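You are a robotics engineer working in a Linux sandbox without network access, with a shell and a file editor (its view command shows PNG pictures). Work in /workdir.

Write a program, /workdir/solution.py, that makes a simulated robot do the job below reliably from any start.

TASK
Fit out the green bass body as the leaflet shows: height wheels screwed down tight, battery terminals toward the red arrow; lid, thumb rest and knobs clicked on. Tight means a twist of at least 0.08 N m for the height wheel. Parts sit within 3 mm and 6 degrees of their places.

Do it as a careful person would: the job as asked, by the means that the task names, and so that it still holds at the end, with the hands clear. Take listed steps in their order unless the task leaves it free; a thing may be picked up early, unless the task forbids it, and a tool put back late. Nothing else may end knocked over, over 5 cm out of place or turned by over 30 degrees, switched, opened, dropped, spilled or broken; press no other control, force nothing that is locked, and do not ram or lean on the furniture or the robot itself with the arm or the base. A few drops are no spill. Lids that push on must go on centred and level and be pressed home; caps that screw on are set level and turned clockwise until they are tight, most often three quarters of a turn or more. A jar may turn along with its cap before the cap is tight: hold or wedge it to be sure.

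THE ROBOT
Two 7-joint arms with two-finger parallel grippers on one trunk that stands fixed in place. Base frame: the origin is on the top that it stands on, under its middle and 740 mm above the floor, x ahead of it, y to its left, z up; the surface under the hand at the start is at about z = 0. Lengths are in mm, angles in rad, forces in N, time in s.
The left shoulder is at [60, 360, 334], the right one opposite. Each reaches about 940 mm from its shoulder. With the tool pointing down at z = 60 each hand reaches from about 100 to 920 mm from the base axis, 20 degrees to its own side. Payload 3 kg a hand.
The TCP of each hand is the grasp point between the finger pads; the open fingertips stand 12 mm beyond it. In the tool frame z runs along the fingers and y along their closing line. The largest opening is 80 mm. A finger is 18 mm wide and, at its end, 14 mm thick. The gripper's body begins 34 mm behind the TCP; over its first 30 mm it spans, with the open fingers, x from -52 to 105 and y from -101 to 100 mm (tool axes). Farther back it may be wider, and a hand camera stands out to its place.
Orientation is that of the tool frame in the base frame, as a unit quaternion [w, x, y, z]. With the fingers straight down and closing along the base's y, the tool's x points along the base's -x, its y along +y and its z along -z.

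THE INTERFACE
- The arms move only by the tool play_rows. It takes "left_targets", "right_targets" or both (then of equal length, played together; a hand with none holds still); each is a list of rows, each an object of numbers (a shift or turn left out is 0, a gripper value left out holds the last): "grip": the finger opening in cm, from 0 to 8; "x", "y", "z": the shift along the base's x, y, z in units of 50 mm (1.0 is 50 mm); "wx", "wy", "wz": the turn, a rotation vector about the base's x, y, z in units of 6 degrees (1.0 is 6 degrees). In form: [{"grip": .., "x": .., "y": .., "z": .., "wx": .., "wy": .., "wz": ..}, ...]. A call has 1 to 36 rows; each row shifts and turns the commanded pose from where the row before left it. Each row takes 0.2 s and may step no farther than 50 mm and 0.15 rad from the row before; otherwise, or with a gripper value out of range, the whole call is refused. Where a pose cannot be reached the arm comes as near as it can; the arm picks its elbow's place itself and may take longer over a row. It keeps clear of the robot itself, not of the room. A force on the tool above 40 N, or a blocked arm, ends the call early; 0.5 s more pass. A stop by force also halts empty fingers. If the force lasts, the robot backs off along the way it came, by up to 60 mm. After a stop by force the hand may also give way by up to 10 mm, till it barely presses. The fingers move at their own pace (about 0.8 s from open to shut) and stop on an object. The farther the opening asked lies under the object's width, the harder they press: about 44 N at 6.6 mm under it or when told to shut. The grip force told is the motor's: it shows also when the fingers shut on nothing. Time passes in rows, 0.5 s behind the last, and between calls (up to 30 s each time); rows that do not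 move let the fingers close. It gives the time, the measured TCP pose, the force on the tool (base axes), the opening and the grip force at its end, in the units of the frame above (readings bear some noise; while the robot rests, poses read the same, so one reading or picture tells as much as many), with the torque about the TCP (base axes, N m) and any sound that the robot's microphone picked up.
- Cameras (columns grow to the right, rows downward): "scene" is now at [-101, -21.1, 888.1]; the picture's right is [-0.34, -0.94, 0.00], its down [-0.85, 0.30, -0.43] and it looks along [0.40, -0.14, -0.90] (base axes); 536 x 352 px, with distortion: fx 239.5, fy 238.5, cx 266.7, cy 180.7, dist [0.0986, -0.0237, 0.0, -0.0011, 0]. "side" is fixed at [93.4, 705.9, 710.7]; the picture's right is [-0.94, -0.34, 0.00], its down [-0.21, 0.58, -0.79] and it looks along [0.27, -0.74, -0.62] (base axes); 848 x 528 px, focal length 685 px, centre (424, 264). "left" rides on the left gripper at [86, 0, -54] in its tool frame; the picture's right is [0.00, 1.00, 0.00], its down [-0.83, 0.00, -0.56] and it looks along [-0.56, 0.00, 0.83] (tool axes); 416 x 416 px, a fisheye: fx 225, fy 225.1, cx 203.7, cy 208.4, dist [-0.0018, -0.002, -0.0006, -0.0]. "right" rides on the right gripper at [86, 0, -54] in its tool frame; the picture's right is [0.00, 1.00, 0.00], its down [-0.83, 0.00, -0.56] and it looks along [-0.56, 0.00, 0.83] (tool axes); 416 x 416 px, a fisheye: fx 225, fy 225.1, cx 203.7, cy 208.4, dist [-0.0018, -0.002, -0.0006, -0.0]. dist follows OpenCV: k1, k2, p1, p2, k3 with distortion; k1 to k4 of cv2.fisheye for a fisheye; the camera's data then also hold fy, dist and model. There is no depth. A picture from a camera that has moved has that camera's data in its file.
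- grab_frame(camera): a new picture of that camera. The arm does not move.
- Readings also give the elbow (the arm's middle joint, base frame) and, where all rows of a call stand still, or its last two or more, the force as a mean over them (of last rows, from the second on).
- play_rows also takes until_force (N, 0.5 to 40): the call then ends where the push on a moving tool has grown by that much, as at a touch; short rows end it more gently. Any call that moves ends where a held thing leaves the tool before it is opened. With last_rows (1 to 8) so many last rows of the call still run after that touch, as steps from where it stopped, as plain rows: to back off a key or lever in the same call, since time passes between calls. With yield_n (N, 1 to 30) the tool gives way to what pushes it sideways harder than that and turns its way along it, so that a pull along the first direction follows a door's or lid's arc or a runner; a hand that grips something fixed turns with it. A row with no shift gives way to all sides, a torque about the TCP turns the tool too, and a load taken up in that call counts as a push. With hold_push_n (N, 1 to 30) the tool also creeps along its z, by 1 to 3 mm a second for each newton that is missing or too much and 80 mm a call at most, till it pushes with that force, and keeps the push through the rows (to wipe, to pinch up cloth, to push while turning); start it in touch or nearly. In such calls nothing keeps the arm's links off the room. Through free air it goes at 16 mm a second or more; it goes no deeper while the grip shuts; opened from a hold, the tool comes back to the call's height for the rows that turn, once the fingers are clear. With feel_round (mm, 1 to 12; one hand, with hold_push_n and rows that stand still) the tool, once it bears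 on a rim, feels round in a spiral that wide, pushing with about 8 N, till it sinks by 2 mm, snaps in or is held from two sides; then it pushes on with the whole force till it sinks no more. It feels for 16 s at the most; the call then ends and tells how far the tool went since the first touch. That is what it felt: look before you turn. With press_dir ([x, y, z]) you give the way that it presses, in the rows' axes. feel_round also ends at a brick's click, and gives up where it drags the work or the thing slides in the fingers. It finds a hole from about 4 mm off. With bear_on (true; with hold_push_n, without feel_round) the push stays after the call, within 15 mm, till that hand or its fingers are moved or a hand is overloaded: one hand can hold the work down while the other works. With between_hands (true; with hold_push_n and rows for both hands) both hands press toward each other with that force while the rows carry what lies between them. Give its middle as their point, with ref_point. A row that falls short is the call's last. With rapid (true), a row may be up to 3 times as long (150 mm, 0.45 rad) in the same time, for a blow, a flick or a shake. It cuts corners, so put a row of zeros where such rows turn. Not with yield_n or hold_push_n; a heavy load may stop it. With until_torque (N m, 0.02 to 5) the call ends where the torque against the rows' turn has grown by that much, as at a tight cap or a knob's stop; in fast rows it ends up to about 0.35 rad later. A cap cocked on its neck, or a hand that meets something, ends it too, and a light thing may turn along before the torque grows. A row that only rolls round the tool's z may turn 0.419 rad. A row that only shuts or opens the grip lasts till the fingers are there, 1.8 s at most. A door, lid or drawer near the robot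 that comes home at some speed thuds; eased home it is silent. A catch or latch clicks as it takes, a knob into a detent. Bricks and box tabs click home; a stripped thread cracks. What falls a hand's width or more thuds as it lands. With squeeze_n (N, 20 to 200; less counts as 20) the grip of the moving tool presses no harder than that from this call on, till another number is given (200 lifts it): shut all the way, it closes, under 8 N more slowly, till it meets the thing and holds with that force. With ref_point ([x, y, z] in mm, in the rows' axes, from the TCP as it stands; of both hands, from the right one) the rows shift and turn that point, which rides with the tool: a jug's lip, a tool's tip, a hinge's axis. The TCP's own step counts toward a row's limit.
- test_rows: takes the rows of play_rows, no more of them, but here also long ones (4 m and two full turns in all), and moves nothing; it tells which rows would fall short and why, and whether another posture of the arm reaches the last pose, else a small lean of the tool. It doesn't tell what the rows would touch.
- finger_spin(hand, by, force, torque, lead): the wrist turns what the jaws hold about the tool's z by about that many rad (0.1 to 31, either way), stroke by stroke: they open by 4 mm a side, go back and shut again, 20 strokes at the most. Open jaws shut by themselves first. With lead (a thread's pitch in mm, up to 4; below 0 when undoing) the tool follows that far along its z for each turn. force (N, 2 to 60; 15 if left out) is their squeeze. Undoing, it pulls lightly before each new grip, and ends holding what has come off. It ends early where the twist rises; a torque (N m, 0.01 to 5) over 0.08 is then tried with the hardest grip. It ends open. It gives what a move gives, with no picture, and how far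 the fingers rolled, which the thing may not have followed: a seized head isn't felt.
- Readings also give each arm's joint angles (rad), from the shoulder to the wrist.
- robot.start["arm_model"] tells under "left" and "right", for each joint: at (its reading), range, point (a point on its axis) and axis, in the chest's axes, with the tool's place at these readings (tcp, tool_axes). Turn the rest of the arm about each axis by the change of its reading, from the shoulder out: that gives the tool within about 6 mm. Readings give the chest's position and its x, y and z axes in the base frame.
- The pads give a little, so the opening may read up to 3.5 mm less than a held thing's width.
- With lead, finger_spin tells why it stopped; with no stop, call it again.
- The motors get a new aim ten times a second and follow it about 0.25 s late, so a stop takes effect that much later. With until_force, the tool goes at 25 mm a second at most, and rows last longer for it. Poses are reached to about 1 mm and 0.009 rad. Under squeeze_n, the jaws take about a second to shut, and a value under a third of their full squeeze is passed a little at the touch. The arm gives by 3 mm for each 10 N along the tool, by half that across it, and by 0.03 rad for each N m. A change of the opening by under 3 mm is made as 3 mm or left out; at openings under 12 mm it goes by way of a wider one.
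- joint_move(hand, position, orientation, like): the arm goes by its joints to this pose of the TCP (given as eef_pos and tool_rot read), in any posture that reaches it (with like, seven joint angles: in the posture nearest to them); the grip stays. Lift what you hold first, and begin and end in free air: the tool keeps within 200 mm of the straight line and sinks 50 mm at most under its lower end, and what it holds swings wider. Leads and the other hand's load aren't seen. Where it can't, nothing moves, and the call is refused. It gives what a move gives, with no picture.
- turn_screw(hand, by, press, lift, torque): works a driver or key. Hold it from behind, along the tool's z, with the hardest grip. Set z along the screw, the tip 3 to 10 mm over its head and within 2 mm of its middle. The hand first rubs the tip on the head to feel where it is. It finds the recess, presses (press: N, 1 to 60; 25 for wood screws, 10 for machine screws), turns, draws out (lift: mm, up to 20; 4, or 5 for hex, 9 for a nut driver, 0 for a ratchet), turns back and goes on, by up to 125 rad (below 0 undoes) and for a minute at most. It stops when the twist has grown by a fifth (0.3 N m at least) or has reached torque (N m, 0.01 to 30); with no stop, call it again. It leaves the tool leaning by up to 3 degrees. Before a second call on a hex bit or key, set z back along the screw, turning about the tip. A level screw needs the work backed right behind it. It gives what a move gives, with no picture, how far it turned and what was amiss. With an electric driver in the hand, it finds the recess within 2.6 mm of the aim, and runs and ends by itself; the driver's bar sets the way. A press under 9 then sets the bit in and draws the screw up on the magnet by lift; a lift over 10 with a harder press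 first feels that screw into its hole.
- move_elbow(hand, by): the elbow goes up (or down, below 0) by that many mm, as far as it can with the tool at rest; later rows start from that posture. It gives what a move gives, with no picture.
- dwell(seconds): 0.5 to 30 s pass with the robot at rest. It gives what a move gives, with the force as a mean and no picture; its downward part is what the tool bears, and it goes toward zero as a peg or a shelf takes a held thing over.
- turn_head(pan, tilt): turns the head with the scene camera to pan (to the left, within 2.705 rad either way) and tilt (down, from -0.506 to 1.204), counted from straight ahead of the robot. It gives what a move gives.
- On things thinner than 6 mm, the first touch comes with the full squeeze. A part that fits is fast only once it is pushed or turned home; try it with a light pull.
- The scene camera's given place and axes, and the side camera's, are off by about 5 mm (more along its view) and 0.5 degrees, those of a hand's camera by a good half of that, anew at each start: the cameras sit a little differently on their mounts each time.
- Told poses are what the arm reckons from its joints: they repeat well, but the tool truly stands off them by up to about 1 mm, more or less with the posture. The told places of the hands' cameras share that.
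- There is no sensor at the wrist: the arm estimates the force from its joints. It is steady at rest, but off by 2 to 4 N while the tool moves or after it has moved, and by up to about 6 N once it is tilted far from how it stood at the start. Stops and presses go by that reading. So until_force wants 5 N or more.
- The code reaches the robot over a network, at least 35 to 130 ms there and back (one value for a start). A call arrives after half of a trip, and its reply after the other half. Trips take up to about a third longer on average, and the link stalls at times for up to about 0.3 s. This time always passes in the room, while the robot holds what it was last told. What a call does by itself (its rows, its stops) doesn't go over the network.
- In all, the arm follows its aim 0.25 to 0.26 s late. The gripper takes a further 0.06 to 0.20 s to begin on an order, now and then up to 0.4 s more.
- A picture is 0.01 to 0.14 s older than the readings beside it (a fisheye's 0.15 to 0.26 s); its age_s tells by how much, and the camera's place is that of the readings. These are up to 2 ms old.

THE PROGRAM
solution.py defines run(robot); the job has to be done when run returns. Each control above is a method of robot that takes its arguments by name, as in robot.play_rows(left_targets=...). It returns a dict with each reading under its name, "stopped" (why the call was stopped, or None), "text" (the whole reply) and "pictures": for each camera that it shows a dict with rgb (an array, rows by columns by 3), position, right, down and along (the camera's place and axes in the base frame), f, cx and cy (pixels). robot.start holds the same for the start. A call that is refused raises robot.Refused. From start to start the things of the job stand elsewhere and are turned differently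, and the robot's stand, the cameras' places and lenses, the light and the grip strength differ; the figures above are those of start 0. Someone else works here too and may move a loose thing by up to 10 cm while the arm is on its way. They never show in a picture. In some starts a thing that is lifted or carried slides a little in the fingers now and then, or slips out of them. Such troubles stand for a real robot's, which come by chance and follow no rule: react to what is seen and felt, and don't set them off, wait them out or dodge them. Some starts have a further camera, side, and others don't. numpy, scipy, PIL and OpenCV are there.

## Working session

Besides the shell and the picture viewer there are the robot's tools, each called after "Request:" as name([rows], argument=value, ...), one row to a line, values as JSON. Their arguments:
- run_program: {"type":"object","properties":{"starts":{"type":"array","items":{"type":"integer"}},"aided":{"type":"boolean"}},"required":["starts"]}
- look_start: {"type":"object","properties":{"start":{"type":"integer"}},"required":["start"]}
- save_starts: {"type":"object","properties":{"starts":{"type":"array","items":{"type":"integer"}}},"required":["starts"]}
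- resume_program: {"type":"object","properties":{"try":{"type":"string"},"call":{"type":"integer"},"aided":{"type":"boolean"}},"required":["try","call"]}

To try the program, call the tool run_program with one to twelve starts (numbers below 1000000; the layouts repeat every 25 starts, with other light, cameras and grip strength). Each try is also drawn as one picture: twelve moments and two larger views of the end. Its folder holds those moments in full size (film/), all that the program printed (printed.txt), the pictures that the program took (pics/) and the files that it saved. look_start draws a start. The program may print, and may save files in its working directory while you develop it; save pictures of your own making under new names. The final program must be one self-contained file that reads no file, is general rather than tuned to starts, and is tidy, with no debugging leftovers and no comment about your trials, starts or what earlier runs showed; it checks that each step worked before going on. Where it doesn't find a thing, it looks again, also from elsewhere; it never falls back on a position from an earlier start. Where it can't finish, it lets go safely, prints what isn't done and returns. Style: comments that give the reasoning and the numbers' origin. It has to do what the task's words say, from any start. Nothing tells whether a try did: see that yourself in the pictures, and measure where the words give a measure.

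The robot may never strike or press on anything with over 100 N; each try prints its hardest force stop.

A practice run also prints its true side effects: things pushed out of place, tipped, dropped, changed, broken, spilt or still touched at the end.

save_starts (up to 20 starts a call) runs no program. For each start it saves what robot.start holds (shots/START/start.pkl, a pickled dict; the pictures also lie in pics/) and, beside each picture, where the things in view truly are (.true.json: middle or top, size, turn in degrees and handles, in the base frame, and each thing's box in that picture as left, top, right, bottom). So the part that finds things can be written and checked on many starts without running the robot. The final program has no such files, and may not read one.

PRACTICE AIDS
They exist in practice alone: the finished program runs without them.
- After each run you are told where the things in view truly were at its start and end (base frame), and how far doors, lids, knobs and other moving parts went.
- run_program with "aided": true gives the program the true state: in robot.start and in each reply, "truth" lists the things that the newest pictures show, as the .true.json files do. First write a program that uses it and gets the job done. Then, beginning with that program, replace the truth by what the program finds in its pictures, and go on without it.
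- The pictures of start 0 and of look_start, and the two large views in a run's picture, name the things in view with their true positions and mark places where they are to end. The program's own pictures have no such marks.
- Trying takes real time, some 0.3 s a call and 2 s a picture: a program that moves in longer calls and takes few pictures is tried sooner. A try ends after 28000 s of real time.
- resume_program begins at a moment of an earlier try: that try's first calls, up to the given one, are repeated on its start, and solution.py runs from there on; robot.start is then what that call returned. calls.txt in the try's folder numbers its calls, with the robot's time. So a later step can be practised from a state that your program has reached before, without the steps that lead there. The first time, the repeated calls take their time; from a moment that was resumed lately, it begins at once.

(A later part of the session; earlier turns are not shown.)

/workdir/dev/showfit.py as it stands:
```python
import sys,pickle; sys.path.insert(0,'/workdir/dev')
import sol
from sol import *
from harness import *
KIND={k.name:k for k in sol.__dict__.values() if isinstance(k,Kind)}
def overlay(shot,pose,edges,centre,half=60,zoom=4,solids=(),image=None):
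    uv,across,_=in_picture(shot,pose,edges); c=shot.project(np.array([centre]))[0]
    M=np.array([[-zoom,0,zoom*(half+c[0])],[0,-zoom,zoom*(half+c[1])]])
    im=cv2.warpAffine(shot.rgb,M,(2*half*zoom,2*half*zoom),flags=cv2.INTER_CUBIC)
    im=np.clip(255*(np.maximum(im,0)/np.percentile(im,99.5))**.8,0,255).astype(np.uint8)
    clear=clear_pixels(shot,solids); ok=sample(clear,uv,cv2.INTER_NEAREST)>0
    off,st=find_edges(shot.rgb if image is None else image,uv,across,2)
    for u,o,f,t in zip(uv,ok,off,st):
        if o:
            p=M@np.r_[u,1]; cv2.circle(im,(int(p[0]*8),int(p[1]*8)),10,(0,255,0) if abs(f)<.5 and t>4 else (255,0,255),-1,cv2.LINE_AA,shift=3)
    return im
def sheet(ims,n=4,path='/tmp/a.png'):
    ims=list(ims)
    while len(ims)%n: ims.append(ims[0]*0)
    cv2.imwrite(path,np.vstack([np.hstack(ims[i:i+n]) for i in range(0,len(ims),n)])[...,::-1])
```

```bash
cd /workdir; ls runs/032_start344/pics | grep png | tr '\n' ' ' | cut -c1-3000; echo; cat /tmp/mon.py; cat /tmp/map.py; sed -n '640,800p' runs/032_start344/calls.txt | awk '{printf "%s %s %s | ", $1,$2,$4}'
```

```text
000_left.png 000_right.png 000_scene.png 000_side.png 003_scene.png 009_scene.png 014_left.png 018_left.png 021_left.png 025_left.png 029_left.png 034_left.png 037_left.png 041_left.png 046_left.png 051_left.png 056_left.png 063_right.png 067_right.png 071_right.png 074_right.png 078_right.png 083_right.png 087_right.png 090_right.png 094_right.png 097_right.png 1002_right.png 1005_right.png 1008_right.png 1011_right.png 1015_right.png 1018_right.png 1023_right.png 1030_right.png 1036_right.png 1039_right.png 1042_right.png 1045_right.png 1052_left.png 1055_left.png 1058_left.png 105_right.png 1061_left.png 1067_right.png 1070_right.png 1073_right.png 115_right.png 119_right.png 128_right.png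 136_right.png 146_right.png 157_right.png 163_right.png 174_right.png 187_left.png 205_left.png 210_left.png 217_left.png 225_left.png 233_right.png 238_right.png 242_right.png 250_right.png 253_right.png 257_right.png 262_right.png 267_right.png 271_right.png 275_right.png 282_right.png 290_right.png 297_right.png 301_right.png 305_right.png 310_right.png 318_right.png 326_left.png 330_left.png 335_left.png 340_left.png 373_right.png 396_right.png 400_right.png 404_right.png 410_right.png 443_left.png 447_left.png 451_left.png 457_left.png 464_left.png 469_left.png 474_left.png 478_left.png 484_left.png 491_left.png 497_left.png 501_left.png 505_left.png 511_left.png 520_left.png 525_left.png 529_left.png 533_left.png 539_left.png 546_left.png 551_left.png 555_left.png 560_left.png 566_left.png 574_left.png 579_left.png 583_left.png 587_left.png 593_left.png 613_left.png 630_left.png 634_left.png 638_left.png 644_left.png 652_left.png 658_left.png 673_right.png 679_right.png 693_right.png 696_right.png 699_right.png 709_right.png 712_right.png 724_right.png 729_right.png 734_right.png 738_right.png 744_right.png 747_right.png 754_right.png 762_right.png 765_right.png 768_right.png 773_right.png 776_right.png 779_right.png 784_right.png 787_right.png 790_right.png 794_left.png 797_left.png 801_left.png 804_left.png 807_left.png 811_left.png 817_left.png 822_left.png 827_left.png 835_right.png 841_right.png 847_right.png 851_right.png 856_right.png 860_right.png 867_right.png 870_right.png 873_right.png 876_right.png 881_right.png 884_right.png 887_right.png 893_left.png 896_left.png 899_left.png 902_left.png 905_left.png 911_left.png 926_left.png 929_left.png 933_left.png 936_left.png 939_left.png 942_left.png 945_left.png 949_left.png 954_left.png 961_left.png 969_right.png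 998_right.png 

import sys, cv2, numpy as np, glob
d=sys.argv[1]; ims=[]
for n in sys.argv[3:]:
    f=glob.glob(f'{d}/pics/{int(n):03d}_*.png')[0]; im=cv2.resize(cv2.imread(f),(330,330)); cv2.putText(im,n,(4,20),0,0.7,(0,255,255),2); ims.append(im)
while len(ims)%5: ims.append(0*ims[0])
cv2.imwrite(sys.argv[2],np.vstack([np.hstack(ims[i:i+5]) for i in range(0,len(ims),5)]))
import sys,glob,json
d=sys.argv[1]; a,b=map(int,sys.argv[2:4])
pics=sorted([p for p in glob.glob(d+'/pics/*.json') if not p.split('/')[-1].startswith('000')],key=lambda p:int(p.split('/')[-1].split('_')[0]))
k=0; last=0; on=False
for l in open(d+'/calls.txt'):
    n,t,_,name=l.split(); s=''
    if name=='grab_frame':
        p=pics[k]; k+=1; i=int(p.split('/')[-1].split('_')[0]); s=p.split('/')[-1]+' '+str(json.load(open(p))['position'])
        if i==a: on=True
    if on: print(n,t,round(float(t)-last,1),name,s)
    last=float(t)
    if s and i==b: break
640 1150.3 dwell | 641 1150.4 grab_frame | 642 1153.5 joint_move | 643 1154.7 dwell | 644 1154.8 grab_frame | 645 1157.1 joint_move | 646 1159.1 joint_move | 647 1161.0 joint_move | 648 1162.8 joint_move | 649 1164.8 joint_move | 650 1166.7 joint_move | 651 1168.5 joint_move | 652 1169.7 joint_move | 653 1170.9 dwell | 654 1171.0 grab_frame | 655 1173.9 joint_move | 656 1175.2 dwell | 657 1175.3 grab_frame | 658 1183.8 joint_move | 659 1185.7 joint_move | 660 1187.4 joint_move | 661 1189.2 joint_move | 662 1190.9 joint_move | 663 1192.6 joint_move | 664 1194.3 joint_move | 665 1196.1 joint_move | 666 1198.5 joint_move | 667 1199.7 dwell | 668 1199.9 grab_frame | 669 1202.6 joint_move | 670 1204.3 joint_move | 671 1205.9 joint_move | 672 1207.1 dwell | 673 1207.3 grab_frame | 674 1208.6 joint_move | 675 1210.9 joint_move | 676 1212.4 joint_move | 677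 1213.7 dwell | 678 1213.8 grab_frame | 679 1220.7 joint_move | 680 1223.1 joint_move | 681 1224.3 dwell | 682 1224.5 grab_frame | 683 1226.2 joint_move | 684 1228.0 joint_move | 685 1229.7 joint_move | 686 1231.4 joint_move | 687 1232.6 dwell | 688 1232.8 grab_frame | 689 1234.3 joint_move | 690 1235.6 dwell | 691 1235.7 grab_frame | 692 1237.6 joint_move | 693 1239.3 joint_move | 694 1241.0 joint_move | 695 1242.7 joint_move | 696 1244.5 joint_move | 697 1245.7 dwell | 698 1245.8 grab_frame | 699 1250.1 joint_move | 700 1251.8 joint_move | 701 1253.5 joint_move | 702 1255.2 joint_move | 703 1256.7 joint_move | 704 1257.9 dwell | 705 1258.1 grab_frame | 706 1261.0 joint_move | 707 1262.2 dwell | 708 1262.4 grab_frame | 709 1268.8 joint_move | 710 1270.0 dwell | 711 1270.2 grab_frame | 712 1293.1 joint_move | 713 1294.8 joint_move | 714 1296.3 joint_move | 715 1297.5 dwell | 716 1297.6 grab_frame | 717 1301.2 joint_move | 718 1302.5 dwell | 719 1302.6 grab_frame | 720 1305.6 joint_move | 721 1306.8 dwell | 722 1306.9 grab_frame | 723 1332.1 joint_move | 724 1334.3 joint_move | 725 1335.5 dwell | 726 1335.7 grab_frame | 727 1338.6 joint_move | 728 1339.8 dwell | 729 1339.9 grab_frame | 730 1344.4 joint_move | 731 1345.8 dwell | 732 1346.0 grab_frame | 733 1370.2 joint_move | 734 1373.3 joint_move | 735 1374.5 dwell | 736 1374.6 grab_frame | 737 1376.8 joint_move | 738 1378.0 dwell | 739 1378.2 grab_frame | 740 1379.8 joint_move | 741 1381.5 joint_move | 742 1382.7 dwell | 743 1382.8 grab_frame | 744 1384.2 joint_move | 745 1385.5 dwell | 746 1385.6 grab_frame | 747 1387.8 joint_move | 748 1389.0 dwell | 749 1389.2 grab_frame | 750 1391.3 joint_move | 751 1393.3 joint_move | 752 1394.5 dwell | 753 1394.6 grab_frame | 754 1396.9 joint_move | 755 1398.9 joint_move | 756 1401.0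 joint_move | 757 1402.3 dwell | 758 1402.5 grab_frame | 759 1404.7 joint_move | 760 1406.8 joint_move | 761 1408.8 joint_move | 762 1410.1 dwell | 763 1410.2 grab_frame | 764 1412.1 joint_move | 765 1413.8 joint_move | 766 1415.5 joint_move | 767 1416.8 dwell | 768 1416.9 grab_frame | 769 1418.7 joint_move | 770 1420.5 joint_move | 771 1422.2 joint_move | 772 1423.9 joint_move | 773 1425.8 joint_move | 774 1427.3 joint_move | 775 1428.6 dwell | 776 1428.7 grab_frame | 777 1430.4 joint_move | 778 1432.1 joint_move | 779 1433.9 joint_move | 780 1435.6 joint_move | 781 1436.9 dwell | 782 1437.0 grab_frame | 783 1438.8 joint_move | 784 1440.6 joint_move | 785 1442.3 joint_move | 786 1444.1 joint_move | 787 1445.3 dwell | 788 1445.5 grab_frame | 789 1447.0 joint_move | 790 1448.5 joint_move | 791 1449.7 dwell | 792 1449.8 grab_frame | 793 1451.7 joint_move | 794 1453.6 joint_move | 795 1455.5 joint_move | 796 1456.7 dwell | 797 1456.8 grab_frame | 798 1458.4 joint_move | 799 1459.9 joint_move | 800 1461.1 dwell | 
```

```bash
cd /workdir; python3 /tmp/map.py runs/032_start344 613 768 | grep -v -E 'joint_move|dwell' ; python3 /tmp/mon.py runs/032_start344 /tmp/m.png 630 634 638 644 652 658 673 679 693 696 699 709 712 724 729 734 738 744 747 754
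```

```text
560 1025.5 0.1 grab_frame 613_left.json [599.8, 453.7, 124.6]
561 1025.8 0.3 test_rows 
562 1027.2 1.4 play_rows 
563 1031.1 3.9 play_rows 
564 1032.3 1.2 play_rows 
565 1033.8 1.5 play_rows 
567 1037.6 2.4 play_rows 
568 1040.1 2.5 play_rows 
569 1040.9 0.8 play_rows 
570 1042.1 1.2 play_rows 
571 1043.4 1.3 play_rows 
572 1043.6 0.2 test_rows 
573 1043.8 0.2 test_rows 
574 1045.0 1.2 play_rows 
577 1047.5 0.1 grab_frame 630_left.json [588.2, 432.4, 148.5]
578 1047.8 0.3 test_rows 
579 1049.4 1.6 play_rows 
581 1050.8 0.1 grab_frame 634_left.json [565.8, 449.9, 89.1]
582 1053.2 2.4 play_rows 
583 1054.2 1.0 play_rows 
585 1055.7 0.2 grab_frame 638_left.json [565.8, 450.2, 68.7]
586 1057.2 1.5 play_rows 
589 1060.5 0.1 test_rows 
591 1061.9 0.1 grab_frame 644_left.json [348.5, 252.6, 176.2]
592 1064.2 2.3 play_rows 
593 1068.9 4.7 play_rows 
594 1069.9 1.0 play_rows 
595 1071.8 1.9 play_rows 
596 1073.0 1.2 play_rows 
598 1074.4 0.1 grab_frame 652_left.json [348.6, 251.9, 176.9]
599 1074.7 0.3 test_rows 
600 1074.8 0.1 test_rows 
604 1079.9 0.1 grab_frame 658_left.json [134.8, -117.2, 80.3]
605 1080.1 0.2 test_rows 
606 1081.5 1.4 play_rows 
607 1085.3 3.8 play_rows 
608 1086.9 1.6 play_rows 
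609 1088.5 1.6 play_rows 
610 1089.9 1.4 play_rows 
611 1091.0 1.1 play_rows 
615 1098.8 1.4 play_rows 
619 1103.6 0.1 grab_frame 673_right.json [110.9, -177.8, 190.6]
625 1112.4 0.1 grab_frame 679_right.json [38.9, -66.0, 139.0]
638 1138.1 0.2 grab_frame 693_right.json [80.5, -24.6, 139.6]
641 1150.4 0.1 grab_frame 696_right.json [189.5, -70.3, 128.5]
644 1154.8 0.1 grab_frame 699_right.json [266.8, -147.2, 128.5]
654 1171.0 0.1 grab_frame 709_right.json [189.0, -223.0, 129.9]
657 1175.3 0.1 grab_frame 712_right.json [112.1, -145.0, 129.5]
668 1199.9 0.2 grab_frame 724_right.json [119.5, -180.0, 129.1]
673 1207.3 0.2 grab_frame 729_right.json [118.3, -45.8, 128.7]
678 1213.8 0.1 grab_frame 734_right.json [12.4, -75.5, 129.4]
682 1224.5 0.2 grab_frame 738_right.json [198.8, -124.3, 220.2]
688 1232.8 0.2 grab_frame 744_right.json [190.4, -202.9, 220.0]
691 1235.7 0.1 grab_frame 747_right.json [256.0, -263.6, 219.9]
698 1245.8 0.1 grab_frame 754_right.json [208.3, -364.4, 219.6]
705 1258.1 0.2 grab_frame 762_right.json [322.8, -161.3, 176.1]
708 1262.4 0.2 grab_frame 765_right.json [295.0, -54.6, 175.6]
711 1270.2 0.2 grab_frame 768_right.json [429.1, -55.8, 176.6]
```

View /tmp/m.png

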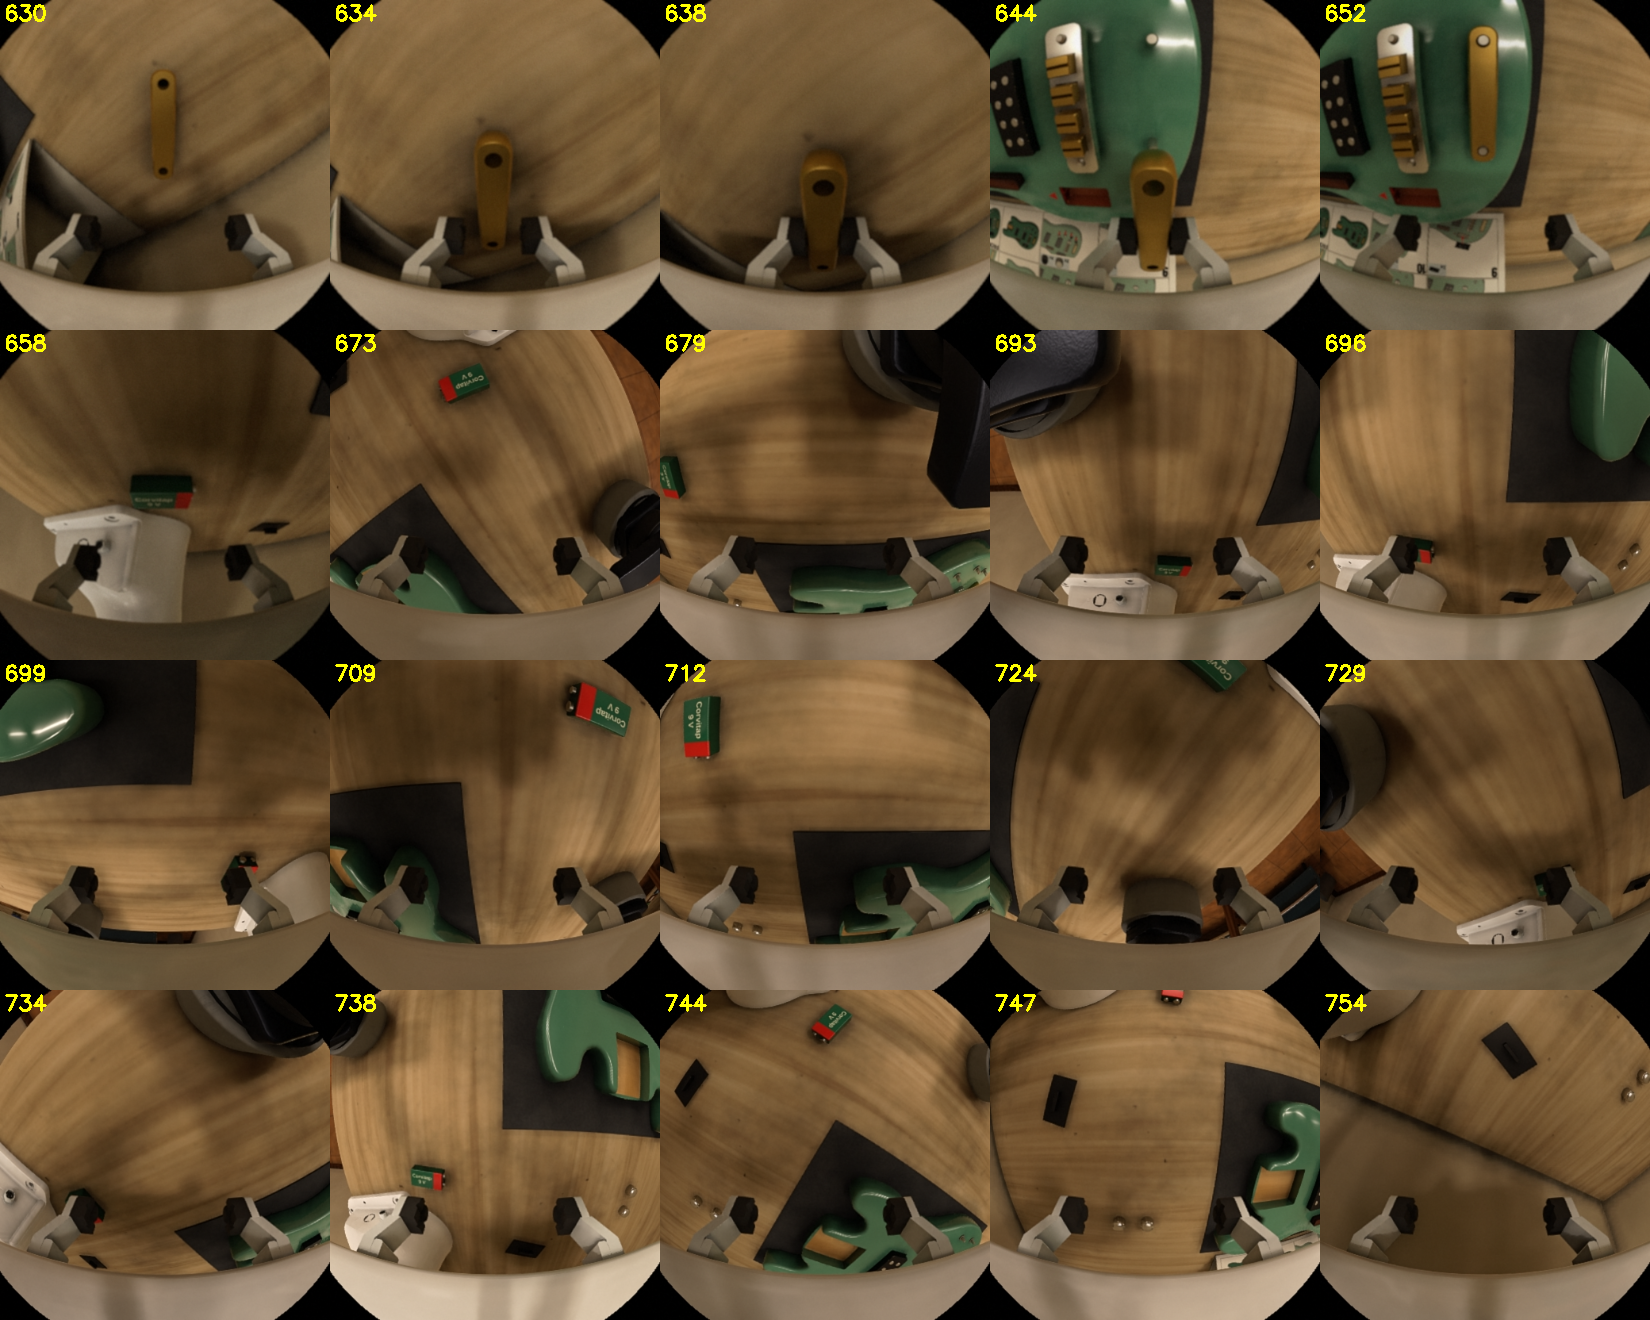

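```bash
cd /workdir/dev; cat devtail.py; echo ------; cat harness.py; echo ------; cat offline.py; echo -----; cat rs.py; ls /tmp/*.py
```

```text
# ================================================================ development only
import os, pickle, time, json, sys, traceback
cv2.setNumThreads(1)
np.set_printoptions(precision=2, suppress=True, linewidth=190)
_LOG = {}
_print = print
def _fmt(a):
    if isinstance(a, (float, np.floating)): return f"{a:.2f}"
    return str(a)
def note(*a):
    if 'f' in _LOG: _print(f"[{_LOG['spy'].n} t={_LOG['spy'].t:.0f} s{_LOG.get('k',0)}]", *map(_fmt, a), file=_LOG['f'], flush=True)
def print(*a, **k):
    note("!!", *a); _LOG.setdefault('out', []).append(' '.join(map(str, a)))
class _Spy:
    def __init__(s, robot):
        s._r = robot; s.start = robot.start; s.Refused = robot.Refused; s.n = 0; s.t = 0; s.log = open('spy.txt', 'w'); s.truth = None
    def __getattr__(s, name):
        f = getattr(s._r, name)
        def g(**k):
            short = {a: (f'{len(b)} rows {json.dumps({x: round(y, 3) for x, y in b[0].items() if abs(y) > 1e-4})}' if a.endswith('_targets') else (np.round(b, 2).tolist() if isinstance(b, (list, tuple, float)) else b)) for a, b in k.items()}
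            s.n += 1
            try: r = f(**k)
            except s.Refused as e:
                _print(s.n, 'REFUSED', name, short, e, file=s.log, flush=True); note('REFUSED', name, str(e)[:100]); raise
            s.truth = r.get('truth') or s.truth
            h = k.get('hand') or k.get('camera') or ('left' if 'left_targets' in k else 'right')
            info = ''
            if h in ('left', 'right') and h + '_eef_pos' in r:
                info = f"pos {r[h+'_eef_pos']} F {r[h+'_wrist_force']} w {r[h+'_gripper_width']} g {r[h+'_grasp_force']}"
                if 'like' in k: info += f" dq {np.abs(np.array(k['like'])-r[h+'_joint angles']).max():.2f}"
            extra = ' | '.join(l for l in r.get('text', '').split('\n') if l and not l.startswith(('time_s', 'left_', 'right_', 'chest', 'head pan', 'truth')))
            s.t = r.get('time_s', s.t)
            _print(f"{s.n} t={s.t} {name} {short} -> {info} {extra if name != 'grab_frame' else ''}", file=s.log, flush=True)
            if r.get('stopped') and 'until_force' not in k and name != 'finger_spin' or 'thud' in extra: note('STOP', name, extra[:300])
            return r
        return g
_run, _look, _fit, _approach = run, Arms.look, Job.fit, Job.approach
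def _look2(self, camera):
    shot = _look(self, camera); _LOG['k'] = _LOG.get('k', 0) + 1
    if 'f' in _LOG:
        d = dict(shot.__dict__); d['rgb'] = shot.rgb.astype(np.uint8); load = self.load.get(camera)
        pickle.dump(dict(shot=d, n=_LOG['spy'].n, load=load and (load.kind.name, load.in_hand), truth=_LOG['spy'].truth, body=self.room.body, leaflet=self.room.leaflet,
                         things=[(t.kind.name, t.pose, t.seat, t.kind.upright.rests.index(t.kind) if t.kind in t.kind.upright.rests else 0) for t in self.room.things if t.in_hand is None]), open(f"shots/{_LOG['k']}.pkl", 'wb'))
        if load and _LOG['spy'].truth:
            T = shot.tool @ load.in_hand; c = carry(T, (0, 0, load.kind.height / 2))
            t = min(_LOG['spy'].truth, key=lambda t: length(t['centre'] - c)); d = (t['centre'] - c) @ shot.tool[:3, :3]
            if length(d) < 25 and (length(d) > 2.2 or t['tilt'] > 1): note('TRUE-IN-HAND', t['name'], d, 'tilt', t['tilt'])
    return shot
Arms.look = _look2
def _fit2(self, seat):
    note('==', SEATS.index(seat), seat.kind.name, 'things', len(self.room.things))
    if 'f' in _LOG:
        pickle.dump(dict(body=self.survey.body, room=self.room.body, leaflet=self.room.leaflet, mount=self.arms.mount, bias=self.arms.bias, wood=self.arms.wood, n=_LOG['spy'].n,
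                         things=[(t.kind.name, t.pose, t.seat) for t in self.room.things]), open(f"state{SEATS.index(seat)}.pkl", 'wb'))
    try: return _fit(self, seat)
    finally: _LOG['done'] = len(SEATS) - len(self.todo)
Job.fit = _fit2
def _approach2(self, plan):
    T = plan.way[-1]
    note('plan', plan.thing.kind.name, plan.thing.place[:2].round(), plan.hand, 'plain' if plan.hold.plain else 'tip' if plan.hold.release is not None else 'awkward' if plan.drag is None else f'drag {plan.drag.round()}',
         f"cost {plan.cost:.1f} yaw {yaw_of(T):.0f} lean {np.degrees(np.arcsin(-T[2,0])):.0f} open {plan.hold.opening:.0f}")
    return _approach(self, plan)
Job.approach = _approach2
_inspect = Survey.inspect
def _inspect2(self, kind, place, span):
    k0 = _LOG.get('k', 0); R = _inspect(self, kind, place, span); r = R[1] if R[0] > DOUBTFUL else None
    if 'f' in _LOG:
        true = None
        if _LOG['spy'].truth:
            known = [t.place for t in self.room.things if t.in_hand is None]
            free = [t for t in _LOG['spy'].truth if not any(length((t['centre'] - p)[:2]) < 5 and abs(t['centre'][2] - p[2]) < 12 for p in known) and max(t['size']) < 130]
            true = min(free, key=lambda t: length((t['centre'] - np.array(place))[:2]), default=None)
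        note('TRUE', true and (true['name'], np.array(true['centre']), 'yaw', true['yaw'], 'tilt', true['tilt']), 'FOUND', R[0], r and (r.kind.up, carry(r.pose, r.kind.height / 2 * UP), round(yaw_of(r.pose))))
        _LOG.setdefault('insp', []).append(dict(kind=kind.name, place=place, span=span, shots=list(range(k0 + 1, _LOG['k'] + 1)), true=true, found=r and (kind.rests.index(r.kind), r.pose)))
        pickle.dump(_LOG['insp'], open('inspections.pkl', 'wb'))
    return R
Survey.inspect = _inspect2
def run(robot):
    os.makedirs('shots', exist_ok=True)
    _LOG.update(f=open('notes.txt', 'w'), spy=_Spy(robot)); t0 = time.time()
    try:
        globals().get('_experiment', _run)(_LOG['spy'])
    except Exception:
        note(traceback.format_exc()); _print(traceback.format_exc()[-600:])
    _print('done', _LOG.get('done'), 'troubles', len(_LOG.get('out', [])), 'sim', _LOG['spy'].t, 'real', round(time.time() - t0), [o[:70] for o in _LOG.get('out', [])[-2:]])
------
import pickle,time,json,numpy as np
np.set_printoptions(precision=2,suppress=True,linewidth=190)
class Spy:
    """logs calls; keeps last truth"""
    def __init__(s,robot,verbose=False):
        s._r=robot; s.start=robot.start; s.Refused=robot.Refused; s.truth={}; s.verbose=verbose; s.n=0; s.log=open('spy.txt','w'); s.t=0
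        s._note(robot.start)
    def _note(s,r):
        s.last_truth=r.get('truth')
    def __getattr__(s,name):
        f=getattr(s._r,name)
        def g(**k):
            short={a:(f'{len(b)} rows {json.dumps({x:round(y,3) for x,y in b[0].items() if abs(y)>1e-4})}' if a.endswith('_targets') else (np.round(b,2).tolist() if isinstance(b,(list,tuple,float)) else b)) for a,b in k.items()}
            s.n+=1
            try: r=f(**k)
            except s.Refused as e:
                print('REFUSED',name,short,e); print(s.n,'REFUSED',name,short,e,file=s.log,flush=True); raise
            s._note(r)
            h=k.get('hand') or k.get('camera') or ('left' if 'left_targets' in k else 'right')
            info=''
            if h in('left','right') and h+'_eef_pos' in r:
                info=f"pos {r[h+'_eef_pos']} F {r[h+'_wrist_force']} w {r[h+'_gripper_width']} g {r[h+'_grasp_force']}"
                if 'like' in k: info+=f" dq {np.abs(np.array(k['like'])-r[h+'_joint angles']).max():.2f}"
            known=('time_s','left_','right_','chest','head pan','truth')
            extra=' | '.join(l for l in r.get('text','').split('\n') if l and not l.startswith(known) or 'mean' in l)
            s.t=r.get('time_s',s.t)
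            line=f"{s.n} t={s.t} {name} {short} -> {info} {extra if name!='grab_frame' else ''}"
            print(line,file=s.log,flush=True)
            if s.verbose and name not in('grab_frame','joint_move') or r.get('stopped'): print(line[:420])
            return r
        return g
def pack(shot):
    d=dict(shot.__dict__); d['rgb']=shot.rgb.astype(np.uint8); return d
def unpack(d,Shot):
    s=Shot.__new__(Shot); s.__dict__.update(d); s.rgb=s.rgb.astype(np.float32); return s
def truth_things(tr,S):
    K={'pickup pad':(S.PAD,90),'soapbar pickup':(S.PICKUP,90),'bridge bar':(S.BRIDGE,90),'saddle':(S.SADDLE,90),'tailpiece':(S.TAILPIECE,90),
       'nine-volt battery':(S.BATTERY,0),'height wheel':(S.WHEEL,0),'battery lid':(S.LID,0),'wooden thumb rest':(S.THUMB_REST,0),'black knurled knob':(S.BLACK_KNOB,0)}
    out=[]
    for t in tr:
        if t['name'] in K:
            k,o=K[t['name']]; out.append(S.Thing(k,S.lying(t['centre'][0],t['centre'][1],t['foot_top_z'][0],t['yaw']+o)))
    return out
------
import sys,pickle,json,glob; sys.path.insert(0,'/workdir/dev')
import sol
from sol import *
from harness import *
class Fake:
    class Refused(Exception): pass
    def __init__(s,start): s.start=start
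def layout(k):
    st=pickle.load(open(f'/workdir/shots/{k}/start.pkl','rb')); job=Job(Fake(st)); shot=Shot(st['pictures']['scene'])
    job.room.body=find_body(shot)[1]; job.room.leaflet=find_leaflet(shot,job.room.body)[1]; job.room.leaflet_doubt=10
    st['left_joint angles']=[-0.61,-0.71,0.0,2.7,-0.0,1.15,0.11]; st['right_joint angles']=[0,-0.71,0.0,2.7,-0.0,1.15,0.11]
    job.room.things=truth_things(json.load(open(f'/workdir/shots/{k}/pics/000_scene.true.json'))['things'],sol)
    return job
-----
"""load shots saved by devtail"""
import sys,pickle,glob,re; sys.path.insert(0,'/workdir/dev')
from showfit import *
def rshot(run,k,n):
    D=pickle.load(open(f'/workdir/runs/{run:03d}_start{k}/shots/{n}.pkl','rb'))
    s=Shot.__new__(Shot); s.__dict__.update({a:b for a,b in D['shot'].items() if a not in('clear','smooth')}); s.rgb=s.rgb.astype(np.float32)
    return s,D
def notes(run,k): return open(f'/workdir/runs/{run:03d}_start{k}/notes.txt').read().split('\n')
def crop(shot,centre,half=50,zoom=4):
    c=shot.project(np.array([centre]))[0]
    M=np.array([[-zoom,0,zoom*(half+c[0])],[0,-zoom,zoom*(half+c[1])]])
    im=cv2.warpAffine(shot.rgb,M,(2*half*zoom,2*half*zoom),flags=cv2.INTER_CUBIC)
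    return np.clip(255*(np.maximum(im,0)/np.percentile(im,99.5))**.8,0,255).astype(np.uint8)
from builtins import print
/tmp/an.py
/tmp/b1.py
/tmp/b2.py
/tmp/c1.py
/tmp/d1.py
/tmp/e1.py
/tmp/e2.py
/tmp/e3.py
/tmp/e30.py
/tmp/e31.py
/tmp/e32.py
/tmp/e33.py
/tmp/e4.py
/tmp/e5.py
/tmp/e6.py
/tmp/e7.py
/tmp/e8.py
/tmp/e9.py
/tmp/ed.py
/tmp/endview.py
/tmp/final_028.py
/tmp/final_032.py
/tmp/h1.py
/tmp/h2.py
/tmp/h3.py
/tmp/i1.py
/tmp/i2.py
/tmp/i3.py
/tmp/j1.py
/tmp/j2.py
/tmp/j3.py
/tmp/j4.py
/tmp/jm.py
/tmp/k1.py
/tmp/k2.py
/tmp/k3.py
/tmp/k4.py
/tmp/l1.py
/tmp/m.py
/tmp/map.py
/tmp/mon.py
/tmp/n1.py
/tmp/p.py
/tmp/p16.py
/tmp/p16b.py
/tmp/p2.py
/tmp/prof.py
/tmp/r.py
/tmp/s1.py
/tmp/t.py
/tmp/t1.py
/tmp/t2.py
/tmp/t3.py
/tmp/unused.py
/tmp/v.py
/tmp/v1.py
/tmp/v2.py
/tmp/v3.py
/tmp/v4.py
/tmp/w1.py
/tmp/x.py
/tmp/xa.py
/tmp/xb.py
/tmp/xc.py
/tmp/xd.py
```

```bash
cd /workdir/dev; cat src/10_base.py src/20_room.py
```

```text
HANDS = ("left", "right")
OTHER = {"left": "right", "right": "left"}
UP = np.array([0.0, 0.0, 1.0])


class Trouble(Exception):
    """A step did not work out; the text says which and how."""


class NoWay(Trouble):
    """An arm can't get to a pose; nothing has been touched."""


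class Hopeless(Exception):
    """All that could be tried has been."""


# ---------------------------------------------------------------- frames

def dot(a, b):
    return (a * b).sum(-1)


def length(a):
    return np.sqrt(dot(a, a))


def unit(a):
    return a / np.maximum(length(a), 1e-9)[..., None]


def wrap(degrees, period=360.0):
    return (degrees + period / 2) % period - period / 2


def frame(place=(0, 0, 0), axes=None):
    F = np.eye(4)
    F[:3, 3] = place
    if axes is not None:
        F[:3, :3] = axes
    return F


def inverse(F):
    return frame(-F[:3, :3].T @ F[:3, 3], F[:3, :3].T)


def carry(F, points):
    """Points of the frame F, in the frame that F is given in."""
    return np.asarray(points, float) @ F[:3, :3].T + F[:3, 3]


def turn(axis, degrees):
    return Rotation.from_euler(axis, degrees, degrees=True).as_matrix()


def lying(x, y, z, yaw=0.0):
    """The frame of a thing that lies level."""
    return frame((x, y, z), turn("z", yaw))


def yaw_of(F):
    """The heading of a level thing, or of a tool that points down."""
    return np.degrees(np.arctan2(-F[0, 1], F[1, 1]))


def tool_at(place, yaw, lean=0.0):
    """A tool pose. The fingers point down and the camera looks toward yaw. lean swings the
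    fingertips that way, about the closing line, which lowers the camera."""
    return frame(place, turn("z", yaw) @ turn("y", -lean) @ np.diag([-1.0, 1, -1]))


def shifted(F, by):
    return frame(F[:3, 3] + by, F[:3, :3])


def alike(F, G, mm, degrees):
    """Whether two level frames differ by less than this shift and this turn."""
    return length((F - G)[:3, 3]) < mm and abs(yaw_of(inverse(F) @ G)) < degrees


def corner_gap(a, b):
    """The distance from the solid behind two faces that meet squarely, given the distances from these."""
    return np.hypot(np.maximum(a, 0), np.maximum(b, 0)) + np.minimum(np.maximum(a, b), 0)


def box_gap(points, low, high):
    over = np.maximum(np.asarray(low, float) - points, points - np.asarray(high, float))
    return length(np.maximum(over, 0)) + np.minimum(over.max(-1), 0)


def carry_all(frames, points):
    return np.einsum("nij,mj->nmi", frames[:, :3, :3], points) + frames[:, None, :3, 3]


def nudged(F, step):
    """F after a shift (mm) and a turn (rad) in its own axes."""
    return F @ frame(step[:3], Rotation.from_rotvec(step[3:]).as_matrix())


# ---------------------------------------------------------------- cameras

# A hand's camera in its tool frame (columns: right, down, along), as the robot's data give it.
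MOUNT = frame((86.2, 0, -54.1), np.array([[0, -0.8266, -0.5628], [1, 0, 0], [0, -0.5628, 0.8266]]))
FREE_VIEW = np.array([0, -np.sin(0.3), np.cos(0.3)])  # the middle of what the fingers leave free of its picture


class Shot:
    """A picture with its lens and with the pose that the robot tells for the camera."""

    def __init__(self, picture, hand=None, opening=80.0):
        self.hand, self.opening, self.screens = hand, opening, []
        self.rgb = np.asarray(picture["rgb"], np.float32)
        self.focal = np.array([picture["f"], picture.get("fy", picture["f"])])
        self.centre = np.array([picture["cx"], picture["cy"]])
        self.dist = np.r_[picture.get("dist", []), np.zeros(5)]
        self.fisheye = picture.get("model") == "fisheye"
        u, _, vt = np.linalg.svd(np.array([picture[k] for k in ("right", "down", "along")], float).T)
        self.pose = frame(picture["position"], u @ vt)
        self.tool = self.pose @ inverse(MOUNT)

    def pixels(self, seen):
        """Where points given in the camera's axes show in the picture."""
        x, y, z = np.moveaxis(seen, -1, 0)
        k = self.dist
        if self.fisheye:
            r = np.hypot(x, y) + 1e-9
            t = np.arctan2(r, z)
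            s = t * t
            gain = t * (1 + s * (k[0] + s * (k[1] + s * (k[2] + s * k[3])))) / r
            a, b = x * gain, y * gain
        else:
            a, b = x / np.maximum(z, 1), y / np.maximum(z, 1)
            s = np.minimum(a * a + b * b, 3)
            gain = 1 + s * (k[0] + s * (k[1] + s * k[4]))
            a, b = (a * gain + 2 * k[2] * a * b + k[3] * (s + 2 * a * a),
                    b * gain + 2 * k[3] * a * b + k[2] * (s + 2 * b * b))
        return np.stack([a, b], -1) * self.focal + self.centre

    def project(self, points):
        return self.pixels(carry(inverse(self.pose), points))

    def colours(self, points):
        return sample(self.rgb, self.project(points))

    @property
    def eye(self):
        return self.pose[:3, 3]

    @property
    def aim(self):
        """The point of the table in the middle of what the fingers leave free."""
        ray = self.pose[:3, :3] @ FREE_VIEW
        return self.eye - ray * self.eye[2] / ray[2]

    def unscreened(self):
        """The same picture, with the held part counted as something to be seen."""
        shot = copy(self)
        shot.screens = []
        shot.clear = clear_pixels(shot)
        return shot

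    @cached_property
    def clear(self):
        return clear_pixels(self)

    @cached_property
    def smooth(self):
        return cv2.GaussianBlur(np.log(self.rgb + 15), (0, 0), 0.7)


def sample(image, uv, method=cv2.INTER_LINEAR):
    grid = uv.astype(np.float32).reshape(-1, uv.shape[-2], 2)
    values = cv2.remap(image, grid, None, method)
    return values.reshape(uv.shape[:-1] + image.shape[2:])


def plane(xs, ys, z):
    """A level grid of points: rows go by x, columns by y."""
    X, Y = np.meshgrid(xs, ys, indexing="ij")
    return np.stack([X, Y, np.full(X.shape, float(z))], -1)


def in_view(seen):
    """Whether points in a hand camera's axes lie in its picture, short of the fingers."""
    r = np.hypot(seen[..., 0], seen[..., 1]) + 1e-9
    angle = np.arctan2(r, seen[..., 2])
    across, along = seen[..., 0] / r * angle, seen[..., 1] / r * angle
    # The frame ends 0.9 rad off the axis, the lens at 1.05, and the fingertips stand 0.24 rad below
    # the axis; each is taken with a margin for the mount's play.
    return (angle < 1.0) & (np.abs(across) < 0.87) & (along > -0.89) & (along < 0.2)


# ---------------------------------------------------------------- the arms' kinematics

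# Link lengths and joint ranges as robot.start["arm_model"] gives them. The left arm counts its
# four rolling joints the other way round.
SHOULDER = {"left": np.array([60.0, 360, 334]), "right": np.array([60.0, -360, 334])}
MIRROR = {"left": np.array([-1.0, 1, -1, 1, -1, 1, -1]), "right": np.ones(7)}
JOINT_MIN = np.array([-2.862, -1.728, -2.862, 0.105, -2.862, -0.576, -3.648])
JOINT_MAX = np.array([2.862, 1.728, 2.862, 3.037, 2.862, 3.124, 2.077])
UPPER_ARM, FOREARM, ELBOW_SET, WRIST_SET, WRIST_TO_TCP = 316.0, 384.0, 82.5, 88.0, 207.0


def spin(v, axis, angle):
    c, s = np.cos(angle)[..., None], np.sin(angle)[..., None]
    return v * c + np.cross(axis, v) * s + axis * dot(axis, v)[..., None] * (1 - c)


def angle_about(a, b, axis):
    return np.arctan2(dot(np.cross(a, b), axis), dot(a, b))


def arm_shape(hand, joints):
    """For rows of joint angles: the tool frames, and the centres of the spheres of ARM_RADII."""
    q = (np.atleast_2d(joints) * MIRROR[hand]).T
    axis2 = np.stack([-np.sin(q[0]), np.cos(q[0]), 0 * q[0]], -1)
    upper = spin(UP + 0 * axis2, axis2, q[1])
    axis4 = spin(axis2, upper, q[2])
    fore = spin(upper, axis4, q[3])
    axis6 = spin(axis4, fore, q[4])
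    z = spin(fore, axis6, q[5])
    out = np.cross(z, axis6)
    x = spin(-out, z, q[6])
    shoulder = SHOULDER[hand]
    elbow = shoulder + UPPER_ARM * upper + ELBOW_SET * np.cross(axis4, upper)
    wrist = elbow - ELBOW_SET * np.cross(axis4, fore) + FOREARM * fore
    flange = wrist + WRIST_SET * out
    tools = np.tile(np.eye(4), (len(z), 1, 1))
    tools[:, :3] = np.stack([x, np.cross(z, x), z, flange + WRIST_TO_TCP * z], -1)
    spheres = [shoulder + 70 * axis2, shoulder - 70 * axis2,
               shoulder + 100 * upper, shoulder + 180 * upper, shoulder + 260 * upper,
               elbow + 55 * axis4, elbow - 55 * axis4, wrist - 320 * fore, wrist - 250 * fore,
               wrist - 180 * fore + 30 * axis6, wrist - 120 * fore + 70 * axis6,
               wrist - 60 * fore + 78 * axis6, wrist + 78 * axis6, wrist + 25 * axis6,
               wrist, flange - 45 * z, flange]
    return tools, np.stack(spheres, 1)


# Spheres that cover the links from the shoulder to the wrist, sized from pictures of the arms.
ARM_RADII = np.array([60, 60, 58, 58, 58, 58, 58, 56, 56, 50, 40, 42, 52, 52, 48, 47, 47.0])
LOWER_ARM = slice(9, None)


def postures(hand, tool, count=120):
    """All joint angles that give this tool pose, for `count` readings of the last joint."""
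    x, z = tool[:3, 0], tool[:3, 2]
    q7 = np.linspace(-np.pi, np.pi, count, endpoint=False)
    out = spin(np.tile(-x, (count, 1)), z, -q7)
    axis6 = np.cross(out, z)
    reach = tool[:3, 3] - WRIST_TO_TCP * z - WRIST_SET * out - SHOULDER[hand]
    span, reach = length(reach), unit(reach)
    a, b = np.hypot(UPPER_ARM, ELBOW_SET), np.hypot(FOREARM, ELBOW_SET)
    kink_a, kink_b = np.arctan(ELBOW_SET / UPPER_ARM), np.arctan(ELBOW_SET / FOREARM)
    found = []
    with np.errstate(invalid="ignore", divide="ignore"):
        # The triangle of shoulder, elbow and wrist gives the elbow's bend and the angle between
        # the forearm and the line of reach. The forearm also stands square to the sixth axis.
        q4 = np.pi - np.arccos((a * a + b * b - span ** 2) / (2 * a * b)) + kink_a + kink_b
        cone = np.arccos((b * b + span ** 2 - a * a) / (2 * b * span)) + kink_b
        side = np.cross(axis6, reach)
        swing = np.arccos(np.cos(cone) / length(side))
        side = unit(side)
        for way in (1, -1):
            fore = spin(np.cross(side, axis6), axis6, way * swing)
            axis4 = unit(np.cross(reach, fore))
            upper = spin(fore, axis4, -q4)
            for over in (1, -1):
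                q1 = np.arctan2(over * upper[:, 1], over * upper[:, 0])
                axis2 = np.stack([-np.sin(q1), np.cos(q1), 0 * q1], -1)
                found.append(np.stack([q1, over * np.arccos(np.clip(upper[:, 2], -1, 1)),
                                       angle_about(axis2, axis4, upper), q4, angle_about(axis4, axis6, fore),
                                       angle_about(fore, z, axis6), q7], -1))
        q = np.concatenate(found) * MIRROR[hand]
        q[:, 6] -= 2 * np.pi * (q[:, 6] > JOINT_MAX[6])
        return q[((q > JOINT_MIN + 0.04) & (q < JOINT_MAX - 0.04)).all(1)]


# ---------------------------------------------------------------- the room

# The body is fixed to the bench, so the walls and the leaflet are measured in its frame too.
BACK_WALL, RIGHT_WALL, LEFT_EDGE, FRONT_EDGE = 375.0, -628.0, 625.0, -440.0
MAT = (163.0, 241.0)
LEAFLET_FOOT, LEAFLET_TOP, LEAFLET_HALF = np.array([175.0, 0, 0]), np.array([322.0, 0, 267]), 208.0
TIP = 12.0  # the fingertips stand this far beyond the TCP
OVER_BODY = 122.0  # the TCP's height where a held part clears all that stands on the body

# Spheres (x, y, z, radius in the tool frame) over the gripper's body, its plug, camera and wrist.
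PALM = np.array([(x, y, z, 11) for x in (-10, 10) for y in np.linspace(-91, 91, 11) for z in (-45, -90)]
                + [(x, y, -67, 11) for x in (-10, 10) for y in (-91, 91)]
                + [(-49, y, z, 5) for y in (-14, 0, 14) for z in (-49, -64, -78)]
                + [(93, 0, -66, 21), (62, 0, -80, 9), (0, 0, -135, 46), (0, 0, -170, 46)]
                + [(0, y, -130, 24) for y in (-78, -50, 50, 78)])


def hand_spheres(opening):
    """The palm and the fingers, which are 18 mm wide, 14 mm thick at the end and thicker from 16 mm up."""
    section = ((3, 9), (11, 9), (3, -3), (11, -3), (17, -13), (23, -24))
    return np.vstack([PALM, [(x, side * (opening / 2 + y), z, 3)
                             for side in (1, -1) for x in (-6, 0, 6) for y, z in section]])


HAND_OPEN = hand_spheres(80)


def rod_gap(points, start, end, radius):
    start, span = np.asarray(start, float), np.subtract(end, start)
    along = np.clip(dot(points - start, span) / dot(span, span), 0, 1)
    return length(points - start - along[..., None] * span) - radius


def pin_gap(points, x, y, diameter, height):
    """The distance from one of the body's pins, for points in the body's frame."""
    return corner_gap(length(points[..., :2] - (x, y)) - diameter / 2, points[..., 2] - BODY_TOP - height)


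def outline_distances(reach=600):
    """A map of the distance from the body's outline, a cell to the millimetre; below 0 inside."""
    inside = np.zeros((2 * reach + 1,) * 2, np.uint8)
    cv2.fillPoly(inside, [np.array(BODY_OUTLINE, np.int32)[:, ::-1] + reach], 1)
    return cv2.distanceTransform(1 - inside, cv2.DIST_L2, 0) - cv2.distanceTransform(inside, cv2.DIST_L2, 0)


BESIDE_BODY = outline_distances()


def beside_body(points):
    """The level distance from the body's outline, for points in the body's frame."""
    reach = len(BESIDE_BODY) // 2
    cells = np.clip(np.round(points[..., :2]).astype(int), -reach, reach) + reach
    return BESIDE_BODY[cells[..., 0], cells[..., 1]]


class Room:
    """What the arms have to keep clear of. Each `gap` is a distance, and below 0 inside."""

    def __init__(self):
        self.body = None
        self.leaflet = np.array([-1, 1]) * (LEAFLET_HALF + 60)  # its two sides; till it is seen, all it may take up
        self.things = []
        self.missed = []  # the things that a hand went for and did not find as they were listed

    def times_missed(self, thing):
        return sum(other.kind is thing.kind and length(other.place - thing.place) < 8 for other in self.missed)

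    def furniture_gap(self, points):
        """The distance from the walls, the leaflet, the bass body and the next bench's clutter."""
        p = carry(inverse(self.body), points)
        x, y, z = np.moveaxis(p, -1, 0)
        slope = unit(LEAFLET_TOP - LEAFLET_FOOT)
        face = np.maximum(z * slope[0] - (x - LEAFLET_FOOT[0]) * slope[2], z - LEAFLET_TOP[2])
        leaflet = corner_gap(face, np.maximum(self.leaflet[0] - y, y - self.leaflet[1]))
        return np.minimum.reduce([BACK_WALL - x, y - RIGHT_WALL, leaflet, corner_gap(beside_body(p), z - BODY_TOP),
                                  box_gap(p, (-900, 740, -50), (900, 2000, 160))])

    def fittings_gap(self, points):
        """The distance from all the space that the body's pins and fitted parts may take up."""
        return box_gap(carry(inverse(self.body), points), (-133, -73, 0), (124, 190, BODY_TOP + 29))

    @staticmethod
    def stand_gap(points):
        """The distance from the robot's fixed parts: the camera post and the arms' bases with their plates."""
        p = np.array(points, float)
        p[..., 1] = np.abs(p[..., 1])
        return np.minimum.reduce([corner_gap(length(p[..., :2]) - 53, p[..., 2] - 45), rod_gap(p, (0, 0, 0), (0, 0, 60), 42),
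                                  box_gap(p, (-130, -25, 82), (73, 25, 113)),
                                  rod_gap(p, (-8, 0, 110), (-100, 0, 888), 28),
                                  rod_gap(p, (60, 360, -50), (60, 360, 90), 82),
                                  rod_gap(p, (60, 360, 90), (60, 360, 334), 58),
                                  box_gap(p, (-95, 265, -50), (80, 455, 22)),
                                  box_gap(p, (-90, 285, -50), (50, 435, 100))])

    def things_gap(self, points, but=()):
        """The distance from the parts and from the body's pins."""
        flat = points.reshape(-1, 3)
        low, high = flat.min(0) - 100, flat.max(0) + 100
        gaps = [np.full(points.shape[:-1], 100.0)]
        gaps += [thing.gap(points) for thing in self.things if thing not in but and thing.in_hand is None
                 and box_gap(thing.place, low, high) < 0]
        pins = [pin for pin in PINS if box_gap(carry(self.body, (*pin[:2], BODY_TOP)), low, high) < 0]
        if pins:
            on_body = carry(inverse(self.body), points)
            gaps += [pin_gap(on_body, *pin) for pin in pins]
        return np.minimum.reduce(gaps)

    def sight(self, eye, points, spheres):
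        """Whether neither furniture nor the robot's stand nor these spheres hide points from the eye."""
        rays = eye - points
        stations = points[..., None, :] + np.linspace(0.02, 0.8, 16)[:, None] * rays[..., None, :]
        free = np.minimum(self.furniture_gap(stations), self.stand_gap(stations)).min(-1) > 0
        for centre, radius in zip(*spheres):
            along = np.clip(dot(centre - points, rays) / dot(rays, rays), 0, 1)
            free &= length(points + along[..., None] * rays - centre) > radius + 8
        return free

    def open_table(self, points):
        """Whether points lie over bare table: off the mat, the leaflet, the robot and the edges."""
        x, y, _ = np.moveaxis(carry(inverse(self.body), points), -1, 0)
        return ((x < BACK_WALL - 6) & (x > FRONT_EDGE) & (y > RIGHT_WALL + 6) & (y < LEFT_EDGE - 8)
                & ((np.abs(x) > MAT[0]) | (np.abs(y) > MAT[1])) & (self.stand_gap(points * [1, 1, 0]) > 6)
                & ((x < MAT[0]) | (y < self.leaflet[0]) | (y > self.leaflet[1])))
```

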